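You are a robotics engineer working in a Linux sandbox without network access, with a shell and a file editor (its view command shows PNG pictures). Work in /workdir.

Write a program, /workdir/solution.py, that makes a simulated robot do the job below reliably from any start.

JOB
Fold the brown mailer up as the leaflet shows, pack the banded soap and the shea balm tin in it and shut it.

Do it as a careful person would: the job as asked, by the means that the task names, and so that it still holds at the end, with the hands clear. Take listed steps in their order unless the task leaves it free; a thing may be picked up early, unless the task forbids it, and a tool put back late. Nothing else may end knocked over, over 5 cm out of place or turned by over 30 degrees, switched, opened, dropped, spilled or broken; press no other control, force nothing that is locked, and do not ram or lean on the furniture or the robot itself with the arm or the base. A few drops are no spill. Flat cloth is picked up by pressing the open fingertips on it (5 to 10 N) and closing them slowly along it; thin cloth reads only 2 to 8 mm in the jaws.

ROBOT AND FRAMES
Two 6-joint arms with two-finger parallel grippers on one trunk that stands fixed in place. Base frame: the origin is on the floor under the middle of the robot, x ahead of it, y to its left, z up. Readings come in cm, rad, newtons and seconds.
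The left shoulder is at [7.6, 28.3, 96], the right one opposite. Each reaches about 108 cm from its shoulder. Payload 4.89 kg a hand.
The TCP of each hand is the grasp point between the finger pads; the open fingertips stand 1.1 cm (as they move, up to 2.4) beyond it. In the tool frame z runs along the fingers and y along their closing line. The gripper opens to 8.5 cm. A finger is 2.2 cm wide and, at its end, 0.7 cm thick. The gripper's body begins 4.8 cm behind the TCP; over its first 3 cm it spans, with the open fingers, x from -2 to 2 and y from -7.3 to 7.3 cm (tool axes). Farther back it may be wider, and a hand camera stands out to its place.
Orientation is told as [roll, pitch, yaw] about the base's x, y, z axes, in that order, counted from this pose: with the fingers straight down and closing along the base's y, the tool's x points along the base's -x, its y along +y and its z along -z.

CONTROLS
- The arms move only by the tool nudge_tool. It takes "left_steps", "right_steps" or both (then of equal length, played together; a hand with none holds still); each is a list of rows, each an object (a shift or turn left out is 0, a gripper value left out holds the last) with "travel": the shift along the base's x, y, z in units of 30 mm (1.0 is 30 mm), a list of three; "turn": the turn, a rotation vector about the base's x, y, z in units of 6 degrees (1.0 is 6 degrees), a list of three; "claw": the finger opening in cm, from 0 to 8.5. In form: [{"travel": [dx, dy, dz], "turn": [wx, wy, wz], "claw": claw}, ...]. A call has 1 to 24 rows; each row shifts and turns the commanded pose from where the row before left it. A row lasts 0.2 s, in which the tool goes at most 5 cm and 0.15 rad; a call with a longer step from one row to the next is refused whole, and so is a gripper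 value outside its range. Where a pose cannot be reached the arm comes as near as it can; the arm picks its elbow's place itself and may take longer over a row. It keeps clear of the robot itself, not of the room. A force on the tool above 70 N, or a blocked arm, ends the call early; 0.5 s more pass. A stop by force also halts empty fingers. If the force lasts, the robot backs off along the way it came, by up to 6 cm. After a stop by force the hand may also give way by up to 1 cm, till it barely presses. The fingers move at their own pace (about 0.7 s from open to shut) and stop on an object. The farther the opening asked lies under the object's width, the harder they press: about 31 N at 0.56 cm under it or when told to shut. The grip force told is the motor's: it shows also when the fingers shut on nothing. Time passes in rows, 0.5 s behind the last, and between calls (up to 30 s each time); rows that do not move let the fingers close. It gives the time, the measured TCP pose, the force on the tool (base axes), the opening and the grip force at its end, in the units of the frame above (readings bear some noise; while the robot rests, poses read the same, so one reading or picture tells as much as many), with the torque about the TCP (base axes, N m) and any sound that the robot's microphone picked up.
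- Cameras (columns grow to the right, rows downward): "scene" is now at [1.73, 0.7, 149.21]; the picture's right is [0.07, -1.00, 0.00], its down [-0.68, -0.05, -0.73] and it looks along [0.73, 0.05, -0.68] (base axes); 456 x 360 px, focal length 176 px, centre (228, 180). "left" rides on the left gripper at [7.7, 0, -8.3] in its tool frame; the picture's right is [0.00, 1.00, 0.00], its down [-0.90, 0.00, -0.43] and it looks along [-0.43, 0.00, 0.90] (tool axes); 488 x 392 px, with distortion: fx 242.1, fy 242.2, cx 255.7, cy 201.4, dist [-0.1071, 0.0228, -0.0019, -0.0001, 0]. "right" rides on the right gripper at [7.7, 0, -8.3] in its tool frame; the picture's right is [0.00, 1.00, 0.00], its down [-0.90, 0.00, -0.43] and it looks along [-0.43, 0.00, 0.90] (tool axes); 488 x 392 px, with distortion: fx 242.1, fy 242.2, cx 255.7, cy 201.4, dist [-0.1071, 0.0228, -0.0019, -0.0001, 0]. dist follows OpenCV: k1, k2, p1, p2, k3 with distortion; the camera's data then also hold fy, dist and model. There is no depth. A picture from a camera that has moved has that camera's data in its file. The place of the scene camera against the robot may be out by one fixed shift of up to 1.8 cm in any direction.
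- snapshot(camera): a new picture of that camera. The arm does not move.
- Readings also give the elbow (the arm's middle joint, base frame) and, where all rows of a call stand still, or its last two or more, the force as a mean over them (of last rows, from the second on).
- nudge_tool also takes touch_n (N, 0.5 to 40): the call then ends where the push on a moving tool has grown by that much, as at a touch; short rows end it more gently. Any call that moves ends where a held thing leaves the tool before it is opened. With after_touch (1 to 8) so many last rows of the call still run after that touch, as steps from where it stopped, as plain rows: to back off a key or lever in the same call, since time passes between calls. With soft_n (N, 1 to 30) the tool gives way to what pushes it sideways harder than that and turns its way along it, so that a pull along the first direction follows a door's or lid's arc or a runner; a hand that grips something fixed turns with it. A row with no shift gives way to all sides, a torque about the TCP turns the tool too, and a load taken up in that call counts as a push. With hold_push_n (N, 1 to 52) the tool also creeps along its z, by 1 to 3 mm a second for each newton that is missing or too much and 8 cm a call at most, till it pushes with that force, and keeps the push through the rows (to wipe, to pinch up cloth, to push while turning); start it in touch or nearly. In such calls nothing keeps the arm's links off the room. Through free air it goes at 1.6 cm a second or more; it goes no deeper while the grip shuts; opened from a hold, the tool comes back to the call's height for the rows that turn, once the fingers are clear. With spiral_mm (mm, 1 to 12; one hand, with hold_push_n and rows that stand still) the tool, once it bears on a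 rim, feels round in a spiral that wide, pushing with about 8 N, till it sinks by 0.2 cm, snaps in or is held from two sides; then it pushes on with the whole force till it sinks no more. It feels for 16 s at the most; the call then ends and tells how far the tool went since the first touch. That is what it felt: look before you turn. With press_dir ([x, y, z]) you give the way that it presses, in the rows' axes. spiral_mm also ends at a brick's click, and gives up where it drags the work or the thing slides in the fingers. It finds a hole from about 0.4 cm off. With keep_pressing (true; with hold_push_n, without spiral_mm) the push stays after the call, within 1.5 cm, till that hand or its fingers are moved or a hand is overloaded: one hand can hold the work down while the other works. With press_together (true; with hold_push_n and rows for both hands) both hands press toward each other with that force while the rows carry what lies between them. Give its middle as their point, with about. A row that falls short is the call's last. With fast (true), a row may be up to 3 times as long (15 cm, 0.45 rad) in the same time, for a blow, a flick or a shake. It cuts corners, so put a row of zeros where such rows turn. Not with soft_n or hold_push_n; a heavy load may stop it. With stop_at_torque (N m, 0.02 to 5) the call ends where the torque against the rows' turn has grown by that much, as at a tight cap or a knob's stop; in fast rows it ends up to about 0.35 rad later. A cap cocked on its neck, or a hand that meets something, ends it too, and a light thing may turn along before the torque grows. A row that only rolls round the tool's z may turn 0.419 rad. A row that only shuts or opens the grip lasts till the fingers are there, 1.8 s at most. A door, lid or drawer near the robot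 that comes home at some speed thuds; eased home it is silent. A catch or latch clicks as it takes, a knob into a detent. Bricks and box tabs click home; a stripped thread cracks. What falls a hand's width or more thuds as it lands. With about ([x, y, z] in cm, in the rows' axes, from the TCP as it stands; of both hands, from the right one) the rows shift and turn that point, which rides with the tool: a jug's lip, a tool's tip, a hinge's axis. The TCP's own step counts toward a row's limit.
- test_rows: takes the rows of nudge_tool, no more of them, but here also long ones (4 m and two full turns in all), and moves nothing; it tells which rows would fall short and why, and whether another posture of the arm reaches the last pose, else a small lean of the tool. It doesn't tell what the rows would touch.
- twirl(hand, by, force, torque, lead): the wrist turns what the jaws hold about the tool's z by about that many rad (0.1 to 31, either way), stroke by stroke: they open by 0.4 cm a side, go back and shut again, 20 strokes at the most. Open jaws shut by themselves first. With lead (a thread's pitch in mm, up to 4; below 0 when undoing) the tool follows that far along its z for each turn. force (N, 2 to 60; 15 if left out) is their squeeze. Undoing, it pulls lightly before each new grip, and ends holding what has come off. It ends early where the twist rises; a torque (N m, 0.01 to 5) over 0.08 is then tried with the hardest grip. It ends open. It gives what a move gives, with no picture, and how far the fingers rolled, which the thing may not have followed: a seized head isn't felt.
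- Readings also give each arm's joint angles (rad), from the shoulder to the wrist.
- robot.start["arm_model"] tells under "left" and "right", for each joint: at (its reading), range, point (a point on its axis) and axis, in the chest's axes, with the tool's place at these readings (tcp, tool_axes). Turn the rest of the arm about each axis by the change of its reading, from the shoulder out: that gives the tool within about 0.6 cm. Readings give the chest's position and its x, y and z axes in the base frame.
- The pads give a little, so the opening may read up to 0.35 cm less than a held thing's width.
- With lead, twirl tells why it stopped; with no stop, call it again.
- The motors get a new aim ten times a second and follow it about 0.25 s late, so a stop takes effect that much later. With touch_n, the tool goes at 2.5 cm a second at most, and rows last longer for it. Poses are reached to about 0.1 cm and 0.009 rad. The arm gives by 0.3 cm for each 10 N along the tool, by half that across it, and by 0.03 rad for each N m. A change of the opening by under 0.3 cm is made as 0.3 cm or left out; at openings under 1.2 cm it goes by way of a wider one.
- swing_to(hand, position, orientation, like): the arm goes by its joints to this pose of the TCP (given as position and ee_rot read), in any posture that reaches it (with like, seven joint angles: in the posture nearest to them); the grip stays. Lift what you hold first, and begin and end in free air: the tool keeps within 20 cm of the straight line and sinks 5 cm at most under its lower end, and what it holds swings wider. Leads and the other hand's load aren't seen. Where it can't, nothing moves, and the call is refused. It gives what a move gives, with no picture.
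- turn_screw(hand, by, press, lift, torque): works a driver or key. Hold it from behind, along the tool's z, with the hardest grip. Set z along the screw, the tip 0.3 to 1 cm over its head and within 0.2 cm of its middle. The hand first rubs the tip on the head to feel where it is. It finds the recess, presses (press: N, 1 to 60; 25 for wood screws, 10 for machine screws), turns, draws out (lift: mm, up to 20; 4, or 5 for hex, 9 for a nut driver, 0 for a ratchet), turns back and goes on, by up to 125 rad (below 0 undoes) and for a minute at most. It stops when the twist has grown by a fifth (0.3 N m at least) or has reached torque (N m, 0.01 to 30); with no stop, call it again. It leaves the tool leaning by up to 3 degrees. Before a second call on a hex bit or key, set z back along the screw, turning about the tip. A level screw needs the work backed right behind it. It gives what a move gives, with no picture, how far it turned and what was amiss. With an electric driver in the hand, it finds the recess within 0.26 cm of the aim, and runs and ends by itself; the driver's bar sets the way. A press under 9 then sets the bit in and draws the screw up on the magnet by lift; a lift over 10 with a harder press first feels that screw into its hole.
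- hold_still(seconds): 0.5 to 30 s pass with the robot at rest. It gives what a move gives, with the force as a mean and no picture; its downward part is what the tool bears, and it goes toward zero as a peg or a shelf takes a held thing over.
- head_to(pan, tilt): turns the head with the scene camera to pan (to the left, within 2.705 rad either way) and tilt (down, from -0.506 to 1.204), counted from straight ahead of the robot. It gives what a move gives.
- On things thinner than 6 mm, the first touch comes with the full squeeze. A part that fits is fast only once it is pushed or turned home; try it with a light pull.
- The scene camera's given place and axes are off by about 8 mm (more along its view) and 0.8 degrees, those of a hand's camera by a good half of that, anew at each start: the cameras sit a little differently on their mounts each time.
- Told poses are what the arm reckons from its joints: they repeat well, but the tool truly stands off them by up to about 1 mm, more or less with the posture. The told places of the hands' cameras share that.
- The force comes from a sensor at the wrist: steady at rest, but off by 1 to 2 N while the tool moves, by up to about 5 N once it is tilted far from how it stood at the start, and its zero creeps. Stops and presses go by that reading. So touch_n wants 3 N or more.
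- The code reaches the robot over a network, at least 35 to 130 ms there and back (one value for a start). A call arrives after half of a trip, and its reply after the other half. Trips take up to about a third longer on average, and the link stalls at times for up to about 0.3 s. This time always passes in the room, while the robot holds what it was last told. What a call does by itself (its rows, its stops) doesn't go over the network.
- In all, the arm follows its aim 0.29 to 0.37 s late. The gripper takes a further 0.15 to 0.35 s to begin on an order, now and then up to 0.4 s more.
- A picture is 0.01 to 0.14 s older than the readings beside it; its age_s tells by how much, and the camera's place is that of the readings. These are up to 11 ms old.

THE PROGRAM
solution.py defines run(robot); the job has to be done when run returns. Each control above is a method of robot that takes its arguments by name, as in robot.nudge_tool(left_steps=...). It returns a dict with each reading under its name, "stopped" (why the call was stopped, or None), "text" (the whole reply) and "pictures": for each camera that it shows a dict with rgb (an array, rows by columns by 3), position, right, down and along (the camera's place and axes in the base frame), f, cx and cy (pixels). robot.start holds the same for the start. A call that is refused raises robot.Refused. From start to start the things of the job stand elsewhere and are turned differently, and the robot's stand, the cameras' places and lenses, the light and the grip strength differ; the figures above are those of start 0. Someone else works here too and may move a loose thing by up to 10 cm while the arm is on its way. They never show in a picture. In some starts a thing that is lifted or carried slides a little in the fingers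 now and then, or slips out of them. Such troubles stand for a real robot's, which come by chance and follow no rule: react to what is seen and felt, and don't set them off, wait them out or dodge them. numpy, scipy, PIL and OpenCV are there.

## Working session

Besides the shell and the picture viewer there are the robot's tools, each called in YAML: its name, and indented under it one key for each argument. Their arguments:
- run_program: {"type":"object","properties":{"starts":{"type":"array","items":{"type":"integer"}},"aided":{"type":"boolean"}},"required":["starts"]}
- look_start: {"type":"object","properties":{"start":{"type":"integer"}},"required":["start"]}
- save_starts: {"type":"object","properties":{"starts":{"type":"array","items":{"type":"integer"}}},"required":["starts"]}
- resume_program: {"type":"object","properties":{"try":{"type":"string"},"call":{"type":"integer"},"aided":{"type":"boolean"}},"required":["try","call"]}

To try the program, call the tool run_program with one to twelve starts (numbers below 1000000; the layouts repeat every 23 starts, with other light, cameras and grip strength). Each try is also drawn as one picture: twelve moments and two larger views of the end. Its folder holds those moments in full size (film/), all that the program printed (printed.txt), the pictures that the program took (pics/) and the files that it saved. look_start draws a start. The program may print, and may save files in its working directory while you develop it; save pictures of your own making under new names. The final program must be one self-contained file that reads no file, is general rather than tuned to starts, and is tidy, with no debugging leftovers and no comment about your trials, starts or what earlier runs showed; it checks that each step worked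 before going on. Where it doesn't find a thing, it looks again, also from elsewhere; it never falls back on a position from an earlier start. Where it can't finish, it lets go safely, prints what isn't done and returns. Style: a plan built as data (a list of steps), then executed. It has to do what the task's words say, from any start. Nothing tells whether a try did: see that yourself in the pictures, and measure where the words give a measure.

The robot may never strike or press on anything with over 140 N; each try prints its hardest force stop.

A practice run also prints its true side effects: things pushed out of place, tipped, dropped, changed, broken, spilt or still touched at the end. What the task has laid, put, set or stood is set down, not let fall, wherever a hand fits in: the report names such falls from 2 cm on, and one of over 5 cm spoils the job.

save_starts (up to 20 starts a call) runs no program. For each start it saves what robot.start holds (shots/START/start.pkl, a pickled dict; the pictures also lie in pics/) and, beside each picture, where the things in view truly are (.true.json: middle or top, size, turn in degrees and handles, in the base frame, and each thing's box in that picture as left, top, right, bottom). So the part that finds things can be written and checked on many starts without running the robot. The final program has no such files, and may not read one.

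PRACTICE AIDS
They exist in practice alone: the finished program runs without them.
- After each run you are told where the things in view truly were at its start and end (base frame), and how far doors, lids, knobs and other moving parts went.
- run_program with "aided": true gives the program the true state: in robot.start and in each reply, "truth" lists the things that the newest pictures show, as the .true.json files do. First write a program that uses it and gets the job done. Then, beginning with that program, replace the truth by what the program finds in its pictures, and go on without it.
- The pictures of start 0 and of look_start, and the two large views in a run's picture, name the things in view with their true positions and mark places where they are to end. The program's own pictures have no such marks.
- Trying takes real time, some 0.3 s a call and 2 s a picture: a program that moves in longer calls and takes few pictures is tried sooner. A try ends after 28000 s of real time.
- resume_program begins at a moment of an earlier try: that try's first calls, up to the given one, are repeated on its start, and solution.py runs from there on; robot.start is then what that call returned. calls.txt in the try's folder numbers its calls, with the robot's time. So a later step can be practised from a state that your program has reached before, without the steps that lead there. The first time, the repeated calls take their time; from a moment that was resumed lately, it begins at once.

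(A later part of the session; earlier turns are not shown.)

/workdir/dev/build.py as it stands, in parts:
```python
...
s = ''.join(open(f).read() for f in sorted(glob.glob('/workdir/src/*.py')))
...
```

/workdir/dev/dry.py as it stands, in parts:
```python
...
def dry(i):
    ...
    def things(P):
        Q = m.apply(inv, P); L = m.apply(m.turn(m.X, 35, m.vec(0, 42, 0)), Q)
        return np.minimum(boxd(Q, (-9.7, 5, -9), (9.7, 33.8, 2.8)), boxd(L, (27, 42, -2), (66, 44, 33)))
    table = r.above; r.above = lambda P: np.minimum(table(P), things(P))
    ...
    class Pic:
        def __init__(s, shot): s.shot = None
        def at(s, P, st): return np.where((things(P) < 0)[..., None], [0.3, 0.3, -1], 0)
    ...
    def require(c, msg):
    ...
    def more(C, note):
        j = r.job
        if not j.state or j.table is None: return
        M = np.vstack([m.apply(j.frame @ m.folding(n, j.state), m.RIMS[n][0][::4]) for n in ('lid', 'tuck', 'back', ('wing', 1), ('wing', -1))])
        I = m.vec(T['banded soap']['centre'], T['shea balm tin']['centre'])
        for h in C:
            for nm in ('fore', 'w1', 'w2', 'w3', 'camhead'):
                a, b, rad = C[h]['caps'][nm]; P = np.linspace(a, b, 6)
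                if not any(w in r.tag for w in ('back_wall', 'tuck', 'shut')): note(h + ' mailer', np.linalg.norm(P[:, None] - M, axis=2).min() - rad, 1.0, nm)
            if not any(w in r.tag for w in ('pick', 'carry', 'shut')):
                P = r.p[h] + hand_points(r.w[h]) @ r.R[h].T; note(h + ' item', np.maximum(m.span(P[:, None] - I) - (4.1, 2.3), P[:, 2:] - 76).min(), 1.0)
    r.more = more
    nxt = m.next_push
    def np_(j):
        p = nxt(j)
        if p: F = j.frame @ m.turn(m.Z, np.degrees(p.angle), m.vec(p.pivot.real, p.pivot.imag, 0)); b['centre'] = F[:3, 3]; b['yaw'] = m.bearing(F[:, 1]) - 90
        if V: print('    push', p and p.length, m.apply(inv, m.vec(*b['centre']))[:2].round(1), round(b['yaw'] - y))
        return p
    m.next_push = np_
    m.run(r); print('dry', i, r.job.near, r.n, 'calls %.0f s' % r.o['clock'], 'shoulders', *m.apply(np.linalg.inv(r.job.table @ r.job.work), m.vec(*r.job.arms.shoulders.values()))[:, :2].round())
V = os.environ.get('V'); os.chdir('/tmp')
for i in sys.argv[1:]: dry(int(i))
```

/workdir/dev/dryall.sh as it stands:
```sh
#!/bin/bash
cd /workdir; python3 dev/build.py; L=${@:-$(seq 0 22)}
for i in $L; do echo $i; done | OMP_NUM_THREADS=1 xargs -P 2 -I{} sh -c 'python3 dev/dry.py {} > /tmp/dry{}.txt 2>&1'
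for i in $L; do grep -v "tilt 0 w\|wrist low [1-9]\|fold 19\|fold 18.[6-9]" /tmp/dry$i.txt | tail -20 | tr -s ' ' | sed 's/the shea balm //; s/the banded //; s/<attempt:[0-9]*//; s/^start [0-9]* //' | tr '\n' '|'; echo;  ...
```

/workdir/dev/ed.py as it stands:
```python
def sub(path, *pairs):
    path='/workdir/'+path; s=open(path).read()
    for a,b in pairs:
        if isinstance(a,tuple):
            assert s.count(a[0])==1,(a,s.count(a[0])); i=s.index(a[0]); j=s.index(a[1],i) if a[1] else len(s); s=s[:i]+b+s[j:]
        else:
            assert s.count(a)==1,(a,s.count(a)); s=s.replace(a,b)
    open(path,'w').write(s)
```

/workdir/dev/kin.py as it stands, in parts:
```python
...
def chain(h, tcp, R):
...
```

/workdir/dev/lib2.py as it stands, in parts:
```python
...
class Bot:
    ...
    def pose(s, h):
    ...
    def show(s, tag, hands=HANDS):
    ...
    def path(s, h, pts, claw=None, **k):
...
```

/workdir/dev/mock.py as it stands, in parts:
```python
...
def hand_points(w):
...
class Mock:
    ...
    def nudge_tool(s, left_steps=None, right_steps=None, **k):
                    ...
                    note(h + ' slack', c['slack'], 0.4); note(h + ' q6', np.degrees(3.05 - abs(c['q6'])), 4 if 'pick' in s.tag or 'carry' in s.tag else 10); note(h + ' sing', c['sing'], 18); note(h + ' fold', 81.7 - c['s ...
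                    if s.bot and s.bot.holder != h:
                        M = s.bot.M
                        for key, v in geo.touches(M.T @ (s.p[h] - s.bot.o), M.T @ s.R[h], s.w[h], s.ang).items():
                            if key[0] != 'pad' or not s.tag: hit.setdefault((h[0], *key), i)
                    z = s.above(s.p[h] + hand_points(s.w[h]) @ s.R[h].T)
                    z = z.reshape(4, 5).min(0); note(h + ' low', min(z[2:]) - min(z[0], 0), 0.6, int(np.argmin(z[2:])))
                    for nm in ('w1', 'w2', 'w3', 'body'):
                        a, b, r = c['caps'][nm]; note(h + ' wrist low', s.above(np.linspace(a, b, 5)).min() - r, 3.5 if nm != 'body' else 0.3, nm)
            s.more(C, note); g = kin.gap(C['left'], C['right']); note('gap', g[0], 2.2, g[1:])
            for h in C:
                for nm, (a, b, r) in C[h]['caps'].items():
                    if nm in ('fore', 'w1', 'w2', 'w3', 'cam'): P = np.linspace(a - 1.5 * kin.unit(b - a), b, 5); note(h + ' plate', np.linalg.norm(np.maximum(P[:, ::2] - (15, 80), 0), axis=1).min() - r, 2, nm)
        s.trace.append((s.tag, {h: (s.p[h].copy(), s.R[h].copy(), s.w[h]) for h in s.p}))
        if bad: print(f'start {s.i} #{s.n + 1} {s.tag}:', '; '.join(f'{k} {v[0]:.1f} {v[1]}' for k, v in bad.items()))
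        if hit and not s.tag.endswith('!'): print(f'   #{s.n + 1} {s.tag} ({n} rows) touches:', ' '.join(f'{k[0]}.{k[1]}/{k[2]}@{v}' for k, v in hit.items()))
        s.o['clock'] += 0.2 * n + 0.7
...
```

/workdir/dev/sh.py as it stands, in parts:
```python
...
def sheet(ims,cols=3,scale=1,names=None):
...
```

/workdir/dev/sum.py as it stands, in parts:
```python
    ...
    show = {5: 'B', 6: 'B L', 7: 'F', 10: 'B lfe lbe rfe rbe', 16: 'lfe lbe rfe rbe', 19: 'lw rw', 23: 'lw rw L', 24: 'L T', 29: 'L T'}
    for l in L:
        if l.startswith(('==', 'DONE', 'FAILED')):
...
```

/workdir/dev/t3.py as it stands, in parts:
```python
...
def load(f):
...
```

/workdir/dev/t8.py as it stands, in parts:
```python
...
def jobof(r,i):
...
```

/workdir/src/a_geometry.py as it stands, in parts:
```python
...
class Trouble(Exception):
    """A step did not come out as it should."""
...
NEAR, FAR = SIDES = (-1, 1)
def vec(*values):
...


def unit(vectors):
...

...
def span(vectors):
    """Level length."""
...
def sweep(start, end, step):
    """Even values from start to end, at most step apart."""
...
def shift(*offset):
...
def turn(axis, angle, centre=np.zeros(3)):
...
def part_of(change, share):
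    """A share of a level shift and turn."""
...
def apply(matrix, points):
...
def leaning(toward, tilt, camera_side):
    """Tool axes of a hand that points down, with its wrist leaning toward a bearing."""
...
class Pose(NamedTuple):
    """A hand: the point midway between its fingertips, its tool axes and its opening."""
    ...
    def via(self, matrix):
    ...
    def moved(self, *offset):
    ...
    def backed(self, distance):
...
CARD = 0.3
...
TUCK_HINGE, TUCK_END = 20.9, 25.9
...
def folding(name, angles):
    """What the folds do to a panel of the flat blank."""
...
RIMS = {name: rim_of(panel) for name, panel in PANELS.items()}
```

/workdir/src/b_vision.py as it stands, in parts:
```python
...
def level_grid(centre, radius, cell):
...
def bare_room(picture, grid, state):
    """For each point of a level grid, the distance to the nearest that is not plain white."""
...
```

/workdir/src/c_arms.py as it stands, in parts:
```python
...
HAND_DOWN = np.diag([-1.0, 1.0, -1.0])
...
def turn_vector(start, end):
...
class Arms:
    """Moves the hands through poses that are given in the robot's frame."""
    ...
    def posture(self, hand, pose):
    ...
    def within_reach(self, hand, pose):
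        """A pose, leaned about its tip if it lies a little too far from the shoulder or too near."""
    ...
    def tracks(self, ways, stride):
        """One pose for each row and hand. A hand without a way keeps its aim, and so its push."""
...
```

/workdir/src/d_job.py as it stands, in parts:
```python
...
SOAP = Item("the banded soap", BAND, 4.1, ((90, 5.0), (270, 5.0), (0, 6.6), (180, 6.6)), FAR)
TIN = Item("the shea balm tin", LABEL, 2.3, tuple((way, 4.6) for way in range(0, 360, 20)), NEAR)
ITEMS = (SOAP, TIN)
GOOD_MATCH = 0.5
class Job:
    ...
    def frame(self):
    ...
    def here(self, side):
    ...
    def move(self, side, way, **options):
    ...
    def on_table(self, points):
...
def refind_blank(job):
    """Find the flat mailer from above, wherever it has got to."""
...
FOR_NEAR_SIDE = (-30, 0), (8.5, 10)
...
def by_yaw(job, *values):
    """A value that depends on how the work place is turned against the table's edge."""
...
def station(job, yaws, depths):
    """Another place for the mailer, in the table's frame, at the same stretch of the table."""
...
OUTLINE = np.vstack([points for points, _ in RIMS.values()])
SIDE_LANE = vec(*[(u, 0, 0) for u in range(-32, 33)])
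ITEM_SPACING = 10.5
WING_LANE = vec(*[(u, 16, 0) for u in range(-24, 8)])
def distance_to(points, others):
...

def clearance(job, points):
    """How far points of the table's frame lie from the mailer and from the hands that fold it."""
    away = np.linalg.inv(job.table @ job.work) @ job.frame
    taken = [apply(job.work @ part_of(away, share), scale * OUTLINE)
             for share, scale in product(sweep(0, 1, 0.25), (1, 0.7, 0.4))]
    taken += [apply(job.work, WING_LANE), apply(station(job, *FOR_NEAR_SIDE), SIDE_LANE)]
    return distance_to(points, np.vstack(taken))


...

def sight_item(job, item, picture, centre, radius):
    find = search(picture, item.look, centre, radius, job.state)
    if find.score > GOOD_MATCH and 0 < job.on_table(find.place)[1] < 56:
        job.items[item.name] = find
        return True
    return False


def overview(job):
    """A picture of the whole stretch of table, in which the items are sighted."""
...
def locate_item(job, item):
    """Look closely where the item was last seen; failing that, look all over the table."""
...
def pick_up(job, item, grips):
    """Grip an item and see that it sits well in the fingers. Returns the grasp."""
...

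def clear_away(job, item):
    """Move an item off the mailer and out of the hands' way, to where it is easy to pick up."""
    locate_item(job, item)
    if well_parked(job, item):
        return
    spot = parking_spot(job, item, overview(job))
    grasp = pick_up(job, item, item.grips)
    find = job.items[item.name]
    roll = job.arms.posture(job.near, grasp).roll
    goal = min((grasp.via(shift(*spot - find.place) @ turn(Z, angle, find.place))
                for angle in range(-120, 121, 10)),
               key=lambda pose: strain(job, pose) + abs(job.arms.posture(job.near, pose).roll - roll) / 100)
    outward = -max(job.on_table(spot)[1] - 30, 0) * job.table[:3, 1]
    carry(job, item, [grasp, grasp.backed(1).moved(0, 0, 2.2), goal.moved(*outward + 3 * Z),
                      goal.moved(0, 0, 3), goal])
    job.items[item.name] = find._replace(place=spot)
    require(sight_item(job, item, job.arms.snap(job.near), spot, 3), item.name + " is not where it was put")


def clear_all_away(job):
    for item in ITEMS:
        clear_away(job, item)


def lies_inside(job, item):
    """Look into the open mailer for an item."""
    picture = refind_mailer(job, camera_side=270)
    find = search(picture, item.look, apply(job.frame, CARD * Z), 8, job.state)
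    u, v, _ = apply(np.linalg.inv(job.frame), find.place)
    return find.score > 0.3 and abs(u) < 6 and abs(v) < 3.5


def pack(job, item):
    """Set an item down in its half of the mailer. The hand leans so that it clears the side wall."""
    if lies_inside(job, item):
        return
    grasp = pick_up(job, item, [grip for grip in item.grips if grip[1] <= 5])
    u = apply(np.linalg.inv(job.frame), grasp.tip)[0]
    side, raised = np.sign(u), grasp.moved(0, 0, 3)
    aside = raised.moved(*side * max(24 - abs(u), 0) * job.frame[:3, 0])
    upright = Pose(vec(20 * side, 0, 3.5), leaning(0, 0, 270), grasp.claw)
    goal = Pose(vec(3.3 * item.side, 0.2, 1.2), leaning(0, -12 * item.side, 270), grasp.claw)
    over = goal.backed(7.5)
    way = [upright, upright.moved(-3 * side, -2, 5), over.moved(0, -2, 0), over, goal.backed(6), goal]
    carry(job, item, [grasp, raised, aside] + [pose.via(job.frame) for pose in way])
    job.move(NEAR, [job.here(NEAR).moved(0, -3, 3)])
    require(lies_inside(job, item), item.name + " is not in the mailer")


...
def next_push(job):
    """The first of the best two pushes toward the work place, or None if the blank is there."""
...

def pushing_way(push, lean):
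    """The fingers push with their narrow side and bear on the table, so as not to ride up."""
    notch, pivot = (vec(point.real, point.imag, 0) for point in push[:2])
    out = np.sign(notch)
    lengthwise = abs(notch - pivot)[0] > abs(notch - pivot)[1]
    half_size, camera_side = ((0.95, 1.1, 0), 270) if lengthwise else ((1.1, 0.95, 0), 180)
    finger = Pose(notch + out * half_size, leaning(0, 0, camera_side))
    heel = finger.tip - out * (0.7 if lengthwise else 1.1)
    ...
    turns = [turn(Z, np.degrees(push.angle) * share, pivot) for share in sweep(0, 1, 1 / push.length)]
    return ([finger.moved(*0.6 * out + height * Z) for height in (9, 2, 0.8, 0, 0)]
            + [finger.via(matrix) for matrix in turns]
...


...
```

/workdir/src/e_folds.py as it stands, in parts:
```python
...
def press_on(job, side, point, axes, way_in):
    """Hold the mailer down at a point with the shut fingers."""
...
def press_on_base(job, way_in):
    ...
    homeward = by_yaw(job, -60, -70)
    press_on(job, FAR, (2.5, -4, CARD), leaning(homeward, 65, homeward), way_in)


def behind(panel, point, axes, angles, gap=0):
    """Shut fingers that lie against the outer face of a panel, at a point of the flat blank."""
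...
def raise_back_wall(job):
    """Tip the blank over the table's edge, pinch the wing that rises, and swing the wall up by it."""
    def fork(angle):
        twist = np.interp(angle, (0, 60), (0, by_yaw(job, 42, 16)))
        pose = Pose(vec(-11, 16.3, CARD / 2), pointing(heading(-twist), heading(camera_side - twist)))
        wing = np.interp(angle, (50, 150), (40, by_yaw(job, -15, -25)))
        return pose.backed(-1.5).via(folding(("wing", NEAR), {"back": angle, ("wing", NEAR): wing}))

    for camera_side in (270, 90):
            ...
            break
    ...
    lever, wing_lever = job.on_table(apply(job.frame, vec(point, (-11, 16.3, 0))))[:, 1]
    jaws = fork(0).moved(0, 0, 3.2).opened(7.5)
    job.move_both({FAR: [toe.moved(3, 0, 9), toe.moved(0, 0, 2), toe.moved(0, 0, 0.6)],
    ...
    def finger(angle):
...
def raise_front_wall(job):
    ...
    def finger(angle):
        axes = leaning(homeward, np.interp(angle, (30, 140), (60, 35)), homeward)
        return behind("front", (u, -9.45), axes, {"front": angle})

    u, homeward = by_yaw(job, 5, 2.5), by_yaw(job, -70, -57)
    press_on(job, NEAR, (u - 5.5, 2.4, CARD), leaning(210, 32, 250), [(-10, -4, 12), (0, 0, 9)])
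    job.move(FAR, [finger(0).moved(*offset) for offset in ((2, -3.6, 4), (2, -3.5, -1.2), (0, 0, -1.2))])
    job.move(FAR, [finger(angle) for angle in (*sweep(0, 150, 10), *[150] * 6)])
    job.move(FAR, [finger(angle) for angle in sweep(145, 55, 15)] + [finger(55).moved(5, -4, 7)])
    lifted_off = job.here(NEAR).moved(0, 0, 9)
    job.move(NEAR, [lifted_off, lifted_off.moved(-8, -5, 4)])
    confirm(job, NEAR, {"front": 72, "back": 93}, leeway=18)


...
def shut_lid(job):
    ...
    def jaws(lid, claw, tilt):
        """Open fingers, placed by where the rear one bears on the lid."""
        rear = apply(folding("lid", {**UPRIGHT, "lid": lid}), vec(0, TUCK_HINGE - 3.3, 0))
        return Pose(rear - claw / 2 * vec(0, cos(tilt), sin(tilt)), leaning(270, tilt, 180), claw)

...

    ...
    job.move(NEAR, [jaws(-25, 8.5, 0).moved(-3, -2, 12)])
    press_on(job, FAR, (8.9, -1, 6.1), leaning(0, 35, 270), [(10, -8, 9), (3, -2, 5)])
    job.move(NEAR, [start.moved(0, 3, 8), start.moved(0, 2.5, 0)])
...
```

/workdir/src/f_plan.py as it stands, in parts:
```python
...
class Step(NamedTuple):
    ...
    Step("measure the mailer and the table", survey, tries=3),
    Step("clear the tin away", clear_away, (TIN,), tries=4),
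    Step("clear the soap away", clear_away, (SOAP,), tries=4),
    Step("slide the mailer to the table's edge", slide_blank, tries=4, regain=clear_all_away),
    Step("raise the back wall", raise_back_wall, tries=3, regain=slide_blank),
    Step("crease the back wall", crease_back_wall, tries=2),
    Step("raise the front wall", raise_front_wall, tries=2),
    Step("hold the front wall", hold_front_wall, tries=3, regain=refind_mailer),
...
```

```bash
cd /workdir && cat > /tmp/e.py <<'E'
exec(open('dev/ed.py').read())
sub('src/d_job.py',
(('def clearance(job, points):','def sight_item'),'''def hindrance(job, item, places):
    """How much an item at these places is in the way of the mailer or of the hands that fold it."""
    away = np.linalg.inv(job.table @ job.work) @ job.frame
    swept = [apply(job.work @ part_of(away, share), scale * OUTLINE)
             for share, scale in product(sweep(0, 1, 0.25), (1, 0.7, 0.4))]
    lanes = [apply(job.work, WING_LANE), apply(station(job, *FOR_NEAR_SIDE), SIDE_LANE)]
    gaps = [distance_to(job.on_table(places), np.vstack(taken)) for taken in (swept, lanes)]
    return (2, 1) @ np.maximum(item.radius + 2.5 - vec(*gaps), 0)


def handy(job, place):
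    """Whether the near hand can get over a place with its fingers straight down."""
    slack = job.arms.posture(job.near, Pose(place + 10 * Z, HAND_DOWN)).slack
    return 3 < slack < 56


def well_parked(job, item):
    find = job.items.get(item.name)
    return find and handy(job, find.place) and hindrance(job, item, find.place) < 1


def parking_spot(job, item, picture):
    """A bare spot that is out of the way, close at hand, and leaves one for the other item."""
    other, = [each for each in ITEMS if each is not item]
    grid = level_grid(vec(0, 25, 0), 50, 0.5)
    room = bare_room(picture, apply(job.table, grid), job.state)[::2, ::2].ravel()
    spots = grid[::2, ::2].reshape(-1, 3)
    x, depth, _ = spots.T
    gaps = [room - np.interp(depth, (38, 42), (4.5, 7.5)), depth - 7, 50 - depth,
            x - job.free_span[0] - 5.5, job.free_span[1] - x - 5.5]
    if other.name in job.items:
        gaps.append(span(spots - job.on_table(job.items[other.name].place)) - ITEM_SPACING)
    cramp = -np.minimum(gaps, 0).sum(axis=0)
    cost = span(spots - apply(job.work, vec(-30, 10, 0))) - 2 * np.minimum(room, 7) + 40 * cramp
    spots = apply(job.table, spots)
    usable = [index for index in np.flatnonzero(cramp < 1.5) if handy(job, spots[index])]
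    require(usable, "there is no free spot on the table")
    spots = spots[usable]
    cost = cost[usable] + 20 * hindrance(job, item, spots)
    if not well_parked(job, other):
        apart = span(spots[:, None] - spots) > ITEM_SPACING
        cost += 0.5 * np.where(apart, cost, np.inf).min(axis=1).clip(max=60)
    return spots[cost.argmin()]


'''),
(('def clear_away(job, item):','    grasp = pick_up(job, item, item.grips)'),'''def park(job, item, spot):
'''),
(('def clear_all_away(job):','def lies_inside'),'''def clear_away(job, items=ITEMS, far_off=2):
    """Move items to where they hinder less. To lie out of easy reach counts as far_off."""
    for item in items:
        place = locate_item(job, item).place
        if not well_parked(job, item):
            spot = parking_spot(job, item, overview(job))
            gain = hindrance(job, item, place) - hindrance(job, item, spot)
            if gain + far_off * (not handy(job, place)) > 1:
                park(job, item, spot)


def lay_ready(job, items=ITEMS):
    clear_away(job, items, far_off=20)


'''),
('ITEMS = (SOAP, TIN)','ITEMS = (TIN, SOAP)'),
('''    if lies_inside(job, item):
        return
''','''    if lies_inside(job, item):
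        return
    if not handy(job, locate_item(job, item).place):
        lay_ready(job, [item])
'''),
(('    return ([finger.moved(*0.6 * out',None),'''    return ([finger.moved(*0.6 * out + height * Z) for height in (9, 2, 0.8, 0, 0)],
            [finger.via(matrix) for matrix in turns])


def slide_blank(job):
    """Slide the blank to the work place with a fingertip, looking again after each push."""
    def slack(ways):
        poses = [pose.via(job.frame) for way in ways for pose in way]
        return min(1, *[job.arms.posture(job.near, pose).slack for pose in poses])

    for _ in range(12):
        refind_blank(job)
        push = next_push(job)
        if push is None:
            return
        way_in, stroke = max((pushing_ways(push, lean) for lean in range(0, 31, 5)), key=slack)
        job.move(NEAR, way_in)
        job.move(NEAR, stroke, touch_n=15)
        eased = job.here(NEAR).moved(*0.4 * unit(stroke[-2].tip - stroke[-1].tip))
        job.move(NEAR, [eased, eased.moved(0, 0, 6)])
    raise Trouble("the mailer does not slide into place")
'''),
('def pushing_way(push, lean):','def pushing_ways(push, lean):'))
sub('src/f_plan.py',
(('    Step("clear the tin away"','    Step("raise the back wall"'),'''    Step("clear the mailer's way", clear_away, tries=6),
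    Step("slide the mailer to the table's edge", slide_blank, tries=4, regain=clear_away),
    Step("lay the soap and the tin ready", lay_ready, tries=6),
    Step("check the mailer's place", slide_blank, tries=2, regain=clear_away),
'''),
('raise_front_wall, tries=2)','raise_front_wall, tries=2, regain=refind_mailer)'))
sub('src/e_folds.py',
('''        return pose.backed(-1.5).via(folding(("wing", NEAR), {"back": angle, ("wing", NEAR): wing}))
''','''        pose = pose.backed(-1.5).via(folding(("wing", NEAR), {"back": angle, ("wing", NEAR): wing}))
        return pose.moved(0, 0, np.interp(angle, (0, 45, 135), (0, 0.6, 1)))
'''),
('swing the wall up by it."""','''swing the wall up by it.

    The wing is lifted a little meanwhile, which keeps the lid from buckling at its hinge."""'''),
('fork(0).moved(0, 0, 3.2)','fork(0).moved(0, -9 / wing_lever, 3.2)'),
('press_on(job, FAR, (8.9, -1, 6.1), leaning(0, 35, 270),','press_on(job, FAR, (9.15, -1, 5.95), leaning(300, 22, 0),'),
('vec(0, TUCK_HINGE - 3.3, 0)','vec(-1, TUCK_HINGE - 3.3, 0)'))
sub('dev/dry.py',
('(27, 42, -2), (66, 44, 33)','(LEAF, 42, -2), (68, 44, 33)'),
("V = os.environ.get('V');","V = os.environ.get('V'); LEAF = float(os.environ.get('LEAF', 25));"),
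('''    nxt = m.next_push
''','''    nxt = m.next_push; wr = m.Arms.within_reach
    def wr_(s, h, p):
        q = wr(s, h, p); a = np.linalg.norm(m.turn_vector(p.axes, q.axes))
        if a > 3.5: print('   guard', h, '#%d' % (r.n + 1), round(a), m.apply(np.linalg.inv(r.job.frame), p.tip).round(), 'slack', round(s.posture(h, p).slack))
        return q
    m.Arms.within_reach = wr_
'''))
sub('dev/dryall.sh',('wrist low [1-9]','wrist low 3\\.[0-9] w.$'))
sub('dev/sum.py',("    for l in L:","    show = {k + 1: v for k, v in show.items()}\n    for l in L:"))
E
python3 /tmp/e.py; dev/seg.sh 050_start16 5 6; V=1 dev/dryall.sh 12 21 16 4
```

```text
== 5 raise the back wall (call 53)
#54 L1207 N(-14.2 16.3 4.5) w7.52 F(6.9 -9.4 1.8) OFF(0.1 -0.1 y0 t0)
#55 L1209 F(6.9 -9.4 0.4) OFF(0.1 -0.2 y1 t11)
#56 L1210 N(-9.2 16.3 4.5) w7.52
#57 L1211 N(-9.1 16.3 4.5) w0.29 OFF(0.1 -0.3 y1 t9) F=-4 B=-4 L=-2 ro=3 lw=33
#58 L1212 N(-9.1 16.3 1.3) w0.29 F(6.9 -9.5 2.7) OFF(0.2 -0.3 y1 t0) F=-1 B=0 L=1 ro=1 lw=39
#59 L1116 F(2.4 -4.1 1.9)
#60 L1117 n[-1 4 1] F(2.4 -4.1 1.2) f[2 -7 22]
#61 L1215 N(-9.7 -2.3 8.3) w0.32 n[7 -10 20] f[-2 -2 21] OFF(0.0 -0.3 y2 t0) F=1 B=128 L=8 lw=-7
#62 L1216 N(-9.8 6.8 10.5) w0.29 n[-3 3 5] f[-3 -2 22] B=72 L=3 lw=25
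#63 L1218 N(-9.9 6.8 10.6) w4.00 f[-2 -2 22] L=2 lw=8
#64 L1219 N(-14.5 5.8 15.4) w4.00 f[-2 -2 22] B=61
== 6 crease the back wall (call 64)
#65 L1231 N(-4.1 12.0 3.4) f[-2 -2 22]
#66 L1232 N(-4.0 0.7 1.8) n[-3 0 25] f[-1 -2 21] B=159 L=-19 T=-2 lbe=-71 rbe=-71
#67 L1233 n[-0 0 23] f[-1 -2 21] L=-21 lbe=-76 rbe=-76
#68 L1234 N(-16.0 10.4 9.5) f[0 -3 22] B=96 L=-8 lbe=-44 rbe=-44
#69 L1236 N(-22.0 -1.9 15.9) F(9.4 -12.1 6.0)
#70 L693 N(-7.7 -6.2 31.1)
 File "/workdir/solution.py", line 1540, in run| if not attempt(job, step): log('FAILED'); break| ~~~~~~~^^^^^^^^^^^| File "/workdir/solution.py", line 1463, in attempt| step.action(job, *step.arguments)| ~~~~~~~~~~~^^^^^^^^^^^^^^^^^^^^^^| File "/workdir/solution.py", line 770, in survey| pictures = [refind_blank(job), job.look_at_mailer((-6, 9, 0), 34, 180),| ~~~~~~~~~~~~^^^^^| File "/workdir/solution.py", line 748, in refind_blank| picture = job.look_at_mailer((0, 4, 0), 48, camera_side)| File "/workdir/solution.py", line 706, in look_at_mailer| return self.look(apply(self.frame, vec(*point)), distance, camera_side, **options)| ~~~~~~~~~^^^^^^^^^^^^^^^^^^^^^^^^^^^^^^^^^^^^^^^^^^^^^^^^^^^^^^^^^^^^^^^^^^| File "/workdir/solution.py", line 702, in look| return self.arms.snap(hand)| ~~~~~~~~~~~~~~^^^^^^| File "/workdir/solution.py", line 618, in snap| picture = Picture(shot, self.casts.get(camera))|TypeError: dry.<locals>.Pic.__init__() takes 2 positional arguments but 3 were given|
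 File "/workdir/solution.py", line 1540, in run| if not attempt(job, step): log('FAILED'); break| ~~~~~~~^^^^^^^^^^^| File "/workdir/solution.py", line 1463, in attempt| step.action(job, *step.arguments)| ~~~~~~~~~~~^^^^^^^^^^^^^^^^^^^^^^| File "/workdir/solution.py", line 770, in survey| pictures = [refind_blank(job), job.look_at_mailer((-6, 9, 0), 34, 180),| ~~~~~~~~~~~~^^^^^| File "/workdir/solution.py", line 748, in refind_blank| picture = job.look_at_mailer((0, 4, 0), 48, camera_side)| File "/workdir/solution.py", line 706, in look_at_mailer| return self.look(apply(self.frame, vec(*point)), distance, camera_side, **options)| ~~~~~~~~~^^^^^^^^^^^^^^^^^^^^^^^^^^^^^^^^^^^^^^^^^^^^^^^^^^^^^^^^^^^^^^^^^^| File "/workdir/solution.py", line 702, in look| return self.arms.snap(hand)| ~~~~~~~~~~~~~~^^^^^^| File "/workdir/solution.py", line 618, in snap| picture = Picture(shot, self.casts.get(camera))|TypeError: dry.<locals>.Pic.__init__() takes 2 positional arguments but 3 were given|
 File "/workdir/solution.py", line 1540, in run| if not attempt(job, step): log('FAILED'); break| ~~~~~~~^^^^^^^^^^^| File "/workdir/solution.py", line 1463, in attempt| step.action(job, *step.arguments)| ~~~~~~~~~~~^^^^^^^^^^^^^^^^^^^^^^| File "/workdir/solution.py", line 770, in survey| pictures = [refind_blank(job), job.look_at_mailer((-6, 9, 0), 34, 180),| ~~~~~~~~~~~~^^^^^| File "/workdir/solution.py", line 748, in refind_blank| picture = job.look_at_mailer((0, 4, 0), 48, camera_side)| File "/workdir/solution.py", line 706, in look_at_mailer| return self.look(apply(self.frame, vec(*point)), distance, camera_side, **options)| ~~~~~~~~~^^^^^^^^^^^^^^^^^^^^^^^^^^^^^^^^^^^^^^^^^^^^^^^^^^^^^^^^^^^^^^^^^^| File "/workdir/solution.py", line 702, in look| return self.arms.snap(hand)| ~~~~~~~~~~~~~~^^^^^^|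 File "/workdir/solution.py", line 618, in snap| picture = Picture(shot, self.casts.get(camera))|TypeError: dry.<locals>.Pic.__init__() takes 2 positional arguments but 3 were given|
 File "/workdir/solution.py", line 1540, in run| if not attempt(job, step): log('FAILED'); break| ~~~~~~~^^^^^^^^^^^| File "/workdir/solution.py", line 1463, in attempt| step.action(job, *step.arguments)| ~~~~~~~~~~~^^^^^^^^^^^^^^^^^^^^^^| File "/workdir/solution.py", line 770, in survey| pictures = [refind_blank(job), job.look_at_mailer((-6, 9, 0), 34, 180),| ~~~~~~~~~~~~^^^^^| File "/workdir/solution.py", line 748, in refind_blank| picture = job.look_at_mailer((0, 4, 0), 48, camera_side)| File "/workdir/solution.py", line 706, in look_at_mailer| return self.look(apply(self.frame, vec(*point)), distance, camera_side, **options)| ~~~~~~~~~^^^^^^^^^^^^^^^^^^^^^^^^^^^^^^^^^^^^^^^^^^^^^^^^^^^^^^^^^^^^^^^^^^| File "/workdir/solution.py", line 702, in look| return self.arms.snap(hand)| ~~~~~~~~~~~~~~^^^^^^| File "/workdir/solution.py", line 618, in snap| picture = Picture(shot, self.casts.get(camera))|TypeError: dry.<locals>.Pic.__init__() takes 2 positional arguments but 3 were given|
```

```bash
cd /workdir && sed -i 's/def __init__(s, shot): s.shot = None/def __init__(s, shot, cast=None): s.shot = s.cast = None/' dev/dry.py && sed -i 's/| tail -20 |/| grep -v "^  File\\|^    [a-z~ ].*[=~^]" | tail -24 |/' dev/dryall.sh && sed -i "s/note(h + ' wrist low', s.above(np.linspace(a, b, 5)).min() - r, 3.5/note(h + ' wrist low', s.above(np.linspace(a, b, 5)).min() - r, 3.2/" dev/mock.py && V=1 dev/dryall.sh 12 21 16 4
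```

```text
 push 14 [40.1 7.8] 2| push 10 [35.1 3.6] -19| push 6.5 [40.6 6.4] -22| push 4 [44.5 4.9] -21| push 2.2 [42.4 5. ] -24| push None [42.4 5. ] -24| push None [42.4 5. ] -24|#69 press_on:1134<press_on_base:1199: left wrist low 2.5 w1|#70 press_on:1135<press_on_base:1199: left wrist low 1.6 w1|#75 press_on:1134<press_on_base:1199: left wrist low 2.5 w1|#76 press_on:1135<press_on_base:1199: left wrist low 1.6 w1|#82 crease_back_wall:1257: left wrist low 1.9 w1|#87 raise_front_wall:1271: left wrist low 2.8 w1|dry 12 right 240 calls 475 s shoulders [ 53. -71.] [-23. -36.]|
 push 14 [43.8 11.3] 18| push 12 [41.6 5. ] -8| push 10 [41.1 10.1] -27| push 12 [52.1 4.7] -24| push None [52.1 4.7] -24| push None [52.1 4.7] -24| guard right #79 4 [-9. 8. 11.] slack 64| guard right #79 6 [-9. 7. 11.] slack 64| guard right #79 6 [-9. 6. 12.] slack 64| guard right #80 6 [-9. 6. 12.] slack 64| guard right #80 6 [-9. 7. 11.] slack 64| guard right #93 8 [-13. -2. 13.] slack 66|#95 raise_front_wall:1271: left plate 1.7 w2| guard right #98 8 [-11. -3. 13.] slack 67|dry 21 right 249 calls 497 s shoulders [ 44. -67.] [-32. -32.]|
 tin tilt 45 w 4.6 to [18. 32.]| soap tilt 40 w 6.6 to [17. 44.]| push 5 [36.9 11.7] -41| push 5 [37.2 8.5] -30| push None [37.2 8.5] -30| push None [37.2 8.5] -30|dry 16 left 240 calls 475 s shoulders [-44. -57.] [ 37. -79.]|
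 tin tilt 5 w 4.6 to [33. 32.]| soap tilt 10 w 5.0 to [22. 34.]| push 14 [41. 4.1] -13| push 14 [41.4 11.2] -41| push 8 [43.7 5.5] -25| push 10 [52.7 8.7] -30| push None [52.7 8.7] -30| push None [52.7 8.7] -30| guard left #236 6 [-1. 7. 21.] slack -2|dry 4 left 247 calls 484 s shoulders [-46. -64.] [ 36. -86.]|
```

```bash
cd /workdir && cat > /tmp/e.py <<'E'
exec(open('dev/ed.py').read())
sub('src/e_folds.py',
('leaning(homeward, 65, homeward)','leaning(homeward, by_yaw(job, 65, 60), homeward)'),
('''    press_on(job, NEAR, (u - 5.5, 2.4, CARD), leaning(210, 32, 250), [(-10, -4, 12), (0, 0, 9)])
''','''    holding = leaning(by_yaw(job, 210, 200), by_yaw(job, 32, 40), 250)
    press_on(job, NEAR, (u - 5.5, 2.4, CARD), holding, [(-4, -4, 14), (0, 0, 9)])
'''),
('lifted_off.moved(-8, -5, 4)','lifted_off.moved(-4, -4, 5)'),
('np.interp(angle, (30, 140), (60, 35))','np.interp(angle, (30, 140), (by_yaw(job, 60, 56), 35))'))
E
python3 /tmp/e.py; dev/dryall.sh 12 21 4 7; grep -h "^z" runs/050*/log.txt
```

```text
#70 press_on:1135<press_on_base:1199: left wrist low 2.7 w1|#76 press_on:1135<press_on_base:1199: left wrist low 2.7 w1|dry 12 right 240 calls 475 s shoulders [ 53. -71.] [-23. -36.]|
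 guard right #79 4 [-9. 8. 11.] slack 64| guard right #79 6 [-9. 7. 11.] slack 64| guard right #79 6 [-9. 6. 12.] slack 64| guard right #80 6 [-9. 6. 12.] slack 64| guard right #80 6 [-9. 7. 11.] slack 64| guard right #93 4 [-7. -2. 15.] slack 65|#93 press_on:1134<raise_front_wall:1271: right fold 18.4 |#95 raise_front_wall:1272: left plate 1.8 w2| guard right #98 6 [-7. -2. 14.] slack 66|#98 raise_front_wall:1276: right fold 18.3 |dry 21 right 249 calls 496 s shoulders [ 44. -67.] [-32. -32.]|
 guard left #236 6 [-1. 7. 21.] slack -2|dry 4 left 247 calls 484 s shoulders [-46. -64.] [ 36. -86.]|
dry 7 left 244 calls 481 s shoulders [-44. -57.] [ 37. -79.]|
z 74.06 work [-3.  5.] 25 span (np.float64(-34.5), np.float64(28.5)) near right
z 73.88 work [4.  8.5] -30 span (np.float64(-22.5), np.float64(40.5)) near left
z 73.97 work [-2.   8.5] -30 span (np.float64(-28.5), np.float64(34.5)) near left
z 73.98 work [-22.   5.] 25 span (np.float64(-44.5), np.float64(19.0)) near right
z 74.00 work [0.  8.5] -30 span (np.float64(-41.0), np.float64(22.0)) near left
```

```bash
cd /workdir && cat > /tmp/g.py <<'E'
__name__='x'
exec(open('/workdir/dev/t8.py').read())
sys.path.insert(0,'/workdir/dev'); import kin
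for r in ('050_start12','050_start21'):
    j=jobof(r,7); d=pickle.loads(pickle.load(open(f'/workdir/runs/{r}/marks.pkl','rb'))[7])[2]; j.arms.aim={h:Pose(*p) for h,p in d['aim'].items()}
    inv=np.linalg.inv(j.frame); print(r, apply(inv,j.arms.shoulders[j.near]))
    for axes,off in ((leaning(210,32,250),(-10,-4,12)),(leaning(200,40,250),(-4,-4,14))):
        c=Pose(vec(-3,2.4,1),axes); way=[c.moved(*off).via(j.frame),c.moved(0,0,9).via(j.frame),c.via(j.frame)]
        print(' slack',[round(j.arms.posture(j.near,p).slack) for p in way],'lean',[round(np.linalg.norm(turn_vector(p.axes,j.arms.within_reach(j.near,p).axes))) for p in way])
        M=np.vstack([apply(j.frame@folding(n,j.state),RIMS[n][0]) for n in ('lid','tuck','back',('wing',1),('wing',-1))])
        o=[]
        for p in j.arms.tracks({j.near:way},3.5)[j.near]:
            C=kin.chain(j.near,p.tcp,p.axes)['caps']
            o.append(min((round(float(np.linalg.norm(np.linspace(a,b,8)[:,None]-M,axis=2).min()-rad),1),n) for n,(a,b,rad) in C.items()))
        print('  ',o)
E
python3 /tmp/g.py
```

```text
050_start12 [-27.07 -32.69  21.95]
 slack [65, 62, 64] lean [6, 0, 4]
   [(10.2, 'fing'), (8.2, 'fing'), (6.8, 'fing'), (6.2, 'fing'), (4.9, 'fing'), (3.8, 'fing'), (2.6, 'fing'), (2.1, 'fing'), (1.7, 'fing'), (-0.2, 'body'), (-0.9, 'link'), (-0.6, 'link'), (-0.3, 'link')]
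 slack [64, 63, 64] lean [2, 2, 4]
   [(10.0, 'fing'), (7.6, 'fing'), (5.6, 'fing'), (4.1, 'fing'), (3.7, 'fing'), (3.8, 'fing'), (2.7, 'fing'), (1.9, 'fing'), (-0.4, 'link'), (-1.4, 'link'), (-1.1, 'body'), (-0.8, 'body')]
050_start21 [-35.19 -29.2   22.01]
 slack [67, 61, 62] lean [10, 0, 0]
   [(10.7, 'fing'), (8.9, 'fing'), (7.7, 'fing'), (7.2, 'fing'), (5.4, 'fing'), (4.6, 'fing'), (3.5, 'fing'), (3.1, 'fing'), (2.4, 'fing'), (1.3, 'link'), (0.1, 'link'), (0.0, 'link'), (0.5, 'link')]
 slack [66, 63, 63] lean [6, 2, 2]
   [(10.1, 'fing'), (7.5, 'fing'), (5.7, 'fing'), (5.1, 'fing'), (5.1, 'fing'), (3.9, 'fing'), (2.6, 'link'), (0.1, 'link'), (-0.6, 'link'), (-0.3, 'link'), (0.3, 'body')]
```

```bash
cd /workdir && cat > /tmp/g.py <<'E'
__name__='x'
exec(open('/workdir/dev/t8.py').read())
sys.path.insert(0,'/workdir/dev'); import kin
def ev(j,tw,tilt,cam,du,far):
    u=by_yaw(j,5,2.5); c=Pose(vec(u-du,2.4,0.9),leaning(tw,tilt,cam)).via(j.frame)
    M=np.vstack([apply(j.frame@folding(n,j.state),RIMS[n][0]) for n in ('lid','tuck','back',('wing',-1))])
    Fw=np.vstack([apply(j.frame@folding(n,{'front':a}),RIMS[n][0]) for n in ('front',('front ear',-1)) for a in (90,110,130,145)])
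    ch=kin.chain(j.near,c.tcp,c.axes); C=ch['caps']
    g=lambda M:min((round(float(np.linalg.norm(np.linspace(a,b,8)[:,None]-M,axis=2).min()-rad),1),n) for n,(a,b,rad) in C.items())
    ga=min(kin.gap(ch,f) for f in far)
    return round(ch['slack']),g(M),g(Fw),(round(float(ga[0]),1),*ga[1:])
for r in ('050_start12','050_start21','050_start16'):
    j=jobof(r,7); u,hw=by_yaw(j,5,2.5),by_yaw(j,-70,-57)
    far=[behind("front",(u,-9.45),leaning(hw,np.interp(a,(30,140),(58,35)),hw),{"front":a}).via(j.frame) for a in (90,110,130,150)]
    far=[kin.chain(j.hands[FAR],p.tcp,p.axes) for p in far]; print(r)
    for o in ((210,32,250,5.5),(215,32,258,6.5),(220,25,255,7),(225,22,260,7.5),(230,20,262,8),(235,18,262,8.5),(220,30,262,7.5)): print('  ',o,*ev(j,*o,far))
E
python3 /tmp/g.py
```

```text
050_start12
   (210, 32, 250, 5.5) 64 (0.3, 'link') (0.4, 'fing') (3.9, 'link', 'link')
   (215, 32, 258, 6.5) 65 (1.1, 'body') (0.3, 'fing') (4.4, 'link', 'link')
   (220, 25, 255, 7) 63 (0.5, 'body') (0.5, 'fing') (4.2, 'link', 'link')
   (225, 22, 260, 7.5) 62 (0.4, 'body') (0.5, 'fing') (4.4, 'link', 'body')
   (230, 20, 262, 8) 62 (0.3, 'body') (0.5, 'fing') (4.5, 'link', 'body')
   (235, 18, 262, 8.5) 61 (0.2, 'body') (0.6, 'fing') (4.7, 'link', 'body')
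   (220, 30, 262, 7.5) 65 (1.2, 'body') (0.3, 'fing') (4.8, 'link', 'link')
050_start21
   (210, 32, 250, 5.5) 62 (0.6, 'link') (0.4, 'fing') (3.9, 'link', 'link')
   (215, 32, 258, 6.5) 63 (1.7, 'body') (0.3, 'fing') (4.4, 'link', 'link')
   (220, 25, 255, 7) 61 (0.9, 'link') (0.5, 'fing') (4.2, 'link', 'link')
   (225, 22, 260, 7.5) 60 (1.1, 'body') (0.5, 'fing') (4.4, 'link', 'body')
   (230, 20, 262, 8) 60 (1.1, 'body') (0.5, 'fing') (4.5, 'link', 'body')
   (235, 18, 262, 8.5) 59 (1.0, 'body') (0.6, 'fing') (4.7, 'link', 'body')
   (220, 30, 262, 7.5) 63 (1.8, 'body') (0.3, 'fing') (4.8, 'link', 'link')
050_start16
   (210, 32, 250, 5.5) 31 (0.4, 'link') (0.4, 'fing') (2.7, 'link', 'link')
   (215, 32, 258, 6.5) 32 (1.3, 'link') (0.3, 'fing') (3.2, 'link', 'link')
   (220, 25, 255, 7) 30 (0.9, 'link') (0.5, 'fing') (3.1, 'link', 'link')
   (225, 22, 260, 7.5) 29 (1.3, 'link') (0.5, 'fing') (3.5, 'link', 'link')
   (230, 20, 262, 8) 29 (1.5, 'link') (0.5, 'fing') (3.3, 'camhead', 'link')
   (235, 18, 262, 8.5) 29 (1.5, 'link') (0.5, 'fing') (3.4, 'camhead', 'link')
   (220, 30, 262, 7.5) 32 (1.9, 'body') (0.2, 'fing') (3.5, 'link', 'link')
```

```bash
cd /workdir && cat > /tmp/e.py <<'E'
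exec(open('dev/ed.py').read())
sub('src/e_folds.py',
('''    holding = leaning(by_yaw(job, 210, 200), by_yaw(job, 32, 40), 250)
    press_on(job, NEAR, (u - 5.5, 2.4, CARD), holding, [(-4, -4, 14), (0, 0, 9)])
''','''    press_on(job, NEAR, (u - 7, 2.4, CARD), leaning(226, 23, 260), [(-2, -3, 15), (0, -0.5, 8)])
'''),
('''    lifted_off = job.here(NEAR).moved(0, 0, 9)
    job.move(NEAR, [lifted_off, lifted_off.moved(-4, -4, 5)])''','''    lifted_off = job.here(NEAR).moved(0, -0.5, 9)
    job.move(NEAR, [lifted_off, lifted_off.moved(-2, -3, 7)])'''))
E
python3 /tmp/e.py; LEAF=17 V=1 dev/dryall.sh | sed 's/ push None[^|]*|//g; s/ push / /g; s/shoulders.*//; s/tilt //g'
```

```text
 soap 25 w 5.0 to [16. 7.]| 4 [44.1 12.6] -7| 10 [40.5 8.4] -28|#93 fold_ears:1287: left item 0.8 |dry 0 left 237 calls 459 s 
 tin 30 w 4.6 to [30. 32.]| soap 15 w 6.6 to [19. 30.]| 10 [47.9 5.5] -23| 4 [51.4 7. ] -24| 3 [51.5 8.6] -30|dry 1 left 245 calls 480 s 
 tin 10 w 4.6 to [21. 32.]| soap 45 w 5.0 to [17. 17.]| 3 [44. 12.4] 17| 14 [41.2 5.3] -13| 12 [41.3 11.4] -37| 4 [43.5 8.4] -31|#112 roll_side:1306: left item 0.7 |dry 2 left 246 calls 488 s 
 tin 15 w 4.6 to [17. 36.]| soap 5 w 6.6 to [65. 6.]| 2.2 [36.6 12.8] 20| 14 [34.1 5.5] -10| 10 [33.7 10.6] -30| 5 [38.2 8.1] -28|dry 3 left 248 calls 488 s 
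 tin 5 w 4.6 to [33. 32.]| soap 10 w 5.0 to [22. 30.]| 14 [41. 4.1] -13| 14 [41.4 11.2] -41| 8 [43.7 5.5] -25| 10 [52.7 8.7] -30| guard left #235 6 [-1. 7. 21.] slack -2|dry 4 left 246 calls 482 s 
 tin 15 w 4.6 to [16. 36.]| 3 [41.4 12.3] -7| 10 [37.8 8.2] -29| soap 30 w 5.0 to [24. 29.]|#62 look:701<refind_blank:748: left q6 7.1 |#65 raise_back_wall:1228: left item 0.5 |#66 raise_back_wall:1230: left item 0.5 |#67 raise_back_wall:1231: left item 0.5 |#69 raise_back_wall:1233: left item 0.8 |#70 press_on:1134<press_on_base:1199: left item 0.8 |#71 press_on:1135<press_on_base:1199: left item 0.8 |#72 raise_back_wall:1236: left item 0.8 |dry 5 left 240 calls 474 s 
 tin 5 w 4.6 to [22. 32.]| soap 5 w 5.0 to [17. 17.]| 8 [43.9 7.9] 5| 10 [39.2 3.5] -16| 6.5 [41.2 7. ] -27| 5 [45.7 8.5] -29|dry 6 left 246 calls 479 s 
 tin 20 w 4.6 to [21. 36.]| 12 [33.8 6. ] -19| 8 [40.6 9.4] -22| 4 [38.2 8.4] -31| soap 45 w 5.0 to [16. 8.]|#65 carry:976<cs:40: left low 0.6 0| guard left #66 8 [-21. -17. 7.] slack 65|#102 fold_ears:1287: left item 0.2 |dry 7 left 246 calls 481 s 
 tin 25 w 4.6 to [17. 32.]| 14 [33.9 5.5] -12| 10 [41.9 10.6] -17| 6.5 [39.3 8.2] -31| soap 20 w 6.6 to [17. 8.]|#100 fold_ears:1287: left item 0.7 |dry 8 left 245 calls 480 s 
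 soap 45 w 5.0 to [17. 10.]| 8 [38.5 12.3] -38| 5 [41.3 8.5] -31|#92 fold_ears:1287: left item 0.8 |dry 9 left 236 calls 466 s 
 tin 5 w 4.6 to [27. 33.]| soap 35 w 6.6 to [19. 17.]| 14 [47.5 7.3] -18| 2.2 [46.6 6.4] -23| 4 [48. 8.4] -30|dry 10 left 242 calls 473 s 
 tin 20 w 4.6 to [21. 32.]| soap 35 w 5.0 to [18. 9.]| 12 [40.6 11. ] -39| 4 [40.9 8.5] -30|#94 fold_ears:1287: left item 0.8 |dry 11 left 238 calls 464 s 
 14 [40.1 7.8] 2| 10 [35.1 3.6] -19| 6.5 [40.6 6.4] -22| 4 [44.5 4.9] -21| 2.2 [42.4 5. ] -24|#70 press_on:1135<press_on_base:1199: left wrist low 2.7 w1|#76 press_on:1135<press_on_base:1199: left wrist low 2.7 w1|dry 12 right 240 calls 475 s 
 tin 25 w 4.6 to [16. 36.]| 4 [38.9 13. ] 25| 10 [38. 7.6] 4| 8 [34.3 4. ] -13| 10 [37.4 9.4] -30| 1.4 [38.6 8.7] -30| soap 30 w 6.6 to [16. 8.]|#78 look:701<refind_blank:748: left q6 8.5 |#112 fold_ears:1287: left item 0.5 |dry 13 left 257 calls 510 s 
 tin 20 w 4.6 to [22. 33.]| soap 25 w 5.0 to [17. 7.]| 4 [42.9 12. ] 0| 14 [38.1 6. ] -30| 8 [45.4 8. ] -33|#55 slide_blank:1118: left item -0.3 |#56 slide_blank:1119: left item 0.6 | 2.2 [46.1 6.5] -29| 4 [42.6 8.5] -30|dry 14 left 251 calls 489 s 
 soap 35 w 6.6 to [20. 30.]| 8 [48.8 7.8] -27| 3 [51.5 8.7] -29|dry 15 left 237 calls 465 s 
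 tin 45 w 4.6 to [18. 32.]| soap 40 w 6.6 to [17. 8.]| 5 [36.9 11.7] -41| 2.2 [37.4 10.1] -37| 4 [39.8 8.5] -29|#99 fold_ears:1287: left item 0.8 |dry 16 left 243 calls 482 s 
 tin 15 w 4.6 to [24. 32.]| soap 5 w 6.6 to [18. 17.]| 14 [42.4 6.2] -21| 6.5 [48. 8.8] -24| 3 [45.7 8.5] -30|#108 roll_side:1306: left item 0.9 |dry 17 left 243 calls 474 s 
 tin 5 w 4.6 to [27. 33.]| soap 5 w 5.0 to [19. 17.]| 14 [48.2 8.9] -25| 2.2 [46.9 8.3] -30|dry 18 left 236 calls 456 s 
 tin 25 w 4.6 to [18. 32.]| 14 [41.7 8.8] -2| 8 [39.2 5.2] -19| 6.5 [41.4 8.6] -30| soap 25 w 5.0 to [17. 9.]|#99 fold_ears:1287: left item 0.8 |dry 19 left 244 calls 478 s 
 tin 30 w 4.6 to [17. 33.]| soap 15 w 5.0 to [16. 17.]| 12 [42.9 7.2] 7| 8 [51. 8.4] 9| 14 [38.5 4.4] -12| 10 [46.5 9.5] -16| 6.5 [41.6 8.5] -29|#91 raise_back_wall:1228: left item 0.5 |#92 raise_back_wall:1230: left item 0.5 |#93 raise_back_wall:1231: left item 0.5 |#95 raise_back_wall:1233: left item 0.8 |#96 press_on:1134<press_on_base:1199: left item 0.8 |#97 press_on:1135<press_on_base:1199: left item 0.8 |#98 raise_back_wall:1236: left item 0.8 |dry 20 left 266 calls 529 s 
 14 [43.8 11.3] 18| 12 [41.6 5. ] -8| 10 [41.1 10.1] -27| 12 [52.1 4.7] -24| guard right #79 4 [-9. 8. 11.] slack 64| guard right #79 6 [-9. 7. 11.] slack 64| guard right #79 6 [-9. 6. 12.] slack 64| guard right #80 6 [-9. 6. 12.] slack 64| guard right #80 6 [-9. 7. 11.] slack 64|#95 raise_front_wall:1271: left plate 1.8 w2|dry 21 right 249 calls 496 s 
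 tin 15 w 4.6 to [26. 33.]| soap 10 w 5.0 to [18. 17.]| 14 [48. 7.1] -9| 4 [46.7 5.3] -18| 6.5 [46.7 8.6] -31|dry 22 left 241 calls 469 s 
```

```bash
cd /workdir && cat > /tmp/e.py <<'E'
exec(open('dev/ed.py').read())
sub('dev/dry.py',
('''        for h in C:
            for nm in ('fore',''','''        for h in C:
            if os.environ.get('FOOT') and 'back' in j.state or 'raise_back' in r.tag:
                if not any(w in r.tag for w in ('pick', 'carry')):
                    P = np.vstack([r.p[h] + hand_points(r.w[h]) @ r.R[h].T] + [np.linspace(*C[h]['caps'][n][:2], 6) - C[h]['caps'][n][2] * m.Z - (n == 'w1') * 2 * m.Z for n in ('w1', 'w2', 'w3', 'body', 'camhead')])
                    FOOT.extend(j.on_table(P[P[:, 2] < 77.3]) - (j.work[0, 3], 0, 0))
            for nm in ('fore','''),
("for i in sys.argv[1:]: dry(int(i))","for i in sys.argv[1:]:\n    FOOT = []; dry(int(i)); np.save(f'/tmp/foot{i}.npy', FOOT)"))
E
python3 /tmp/e.py; FOOT=1 python3 dev/dry.py 16 21 >/dev/null; cat > /tmp/f.py <<'E'
exec(open('dev/sh.py').read())
ims=[]
for i,(yaw,d,y2,d2) in ((16,(-30,8.5,-30,8.5)),(21,(25,5,0,10))):
    im=np.full((480,640,3),255,np.uint8); px=lambda P:np.int32(np.c_[320+8*P[:,0],400-8*P[:,1]])
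    for k in range(-40,51,10): cv2.line(im,(320+8*k,0),(320+8*k,480),(220,220,220)); cv2.line(im,(0,400-8*k),(640,400-8*k),(220,220,220) if k else (0,0,0))
    W=shift(0,d,0)@turn(Z,yaw); S=shift(0,d2,0)@turn(Z,y2)
    for P,c in ((apply(W,OUTLINE),(150,100,50)),(apply(W,WING_LANE),(0,200,0)),(apply(S,SIDE_LANE),(0,200,0)),(np.load(f'/tmp/foot{i}.npy'),(255,0,0))):
        for p in px(P): cv2.circle(im,tuple(map(int,p)),1,c,-1)
    ims.append(im)
sheet(ims,2)
E
python3 /tmp/f.py
```

```text
(no output)
```

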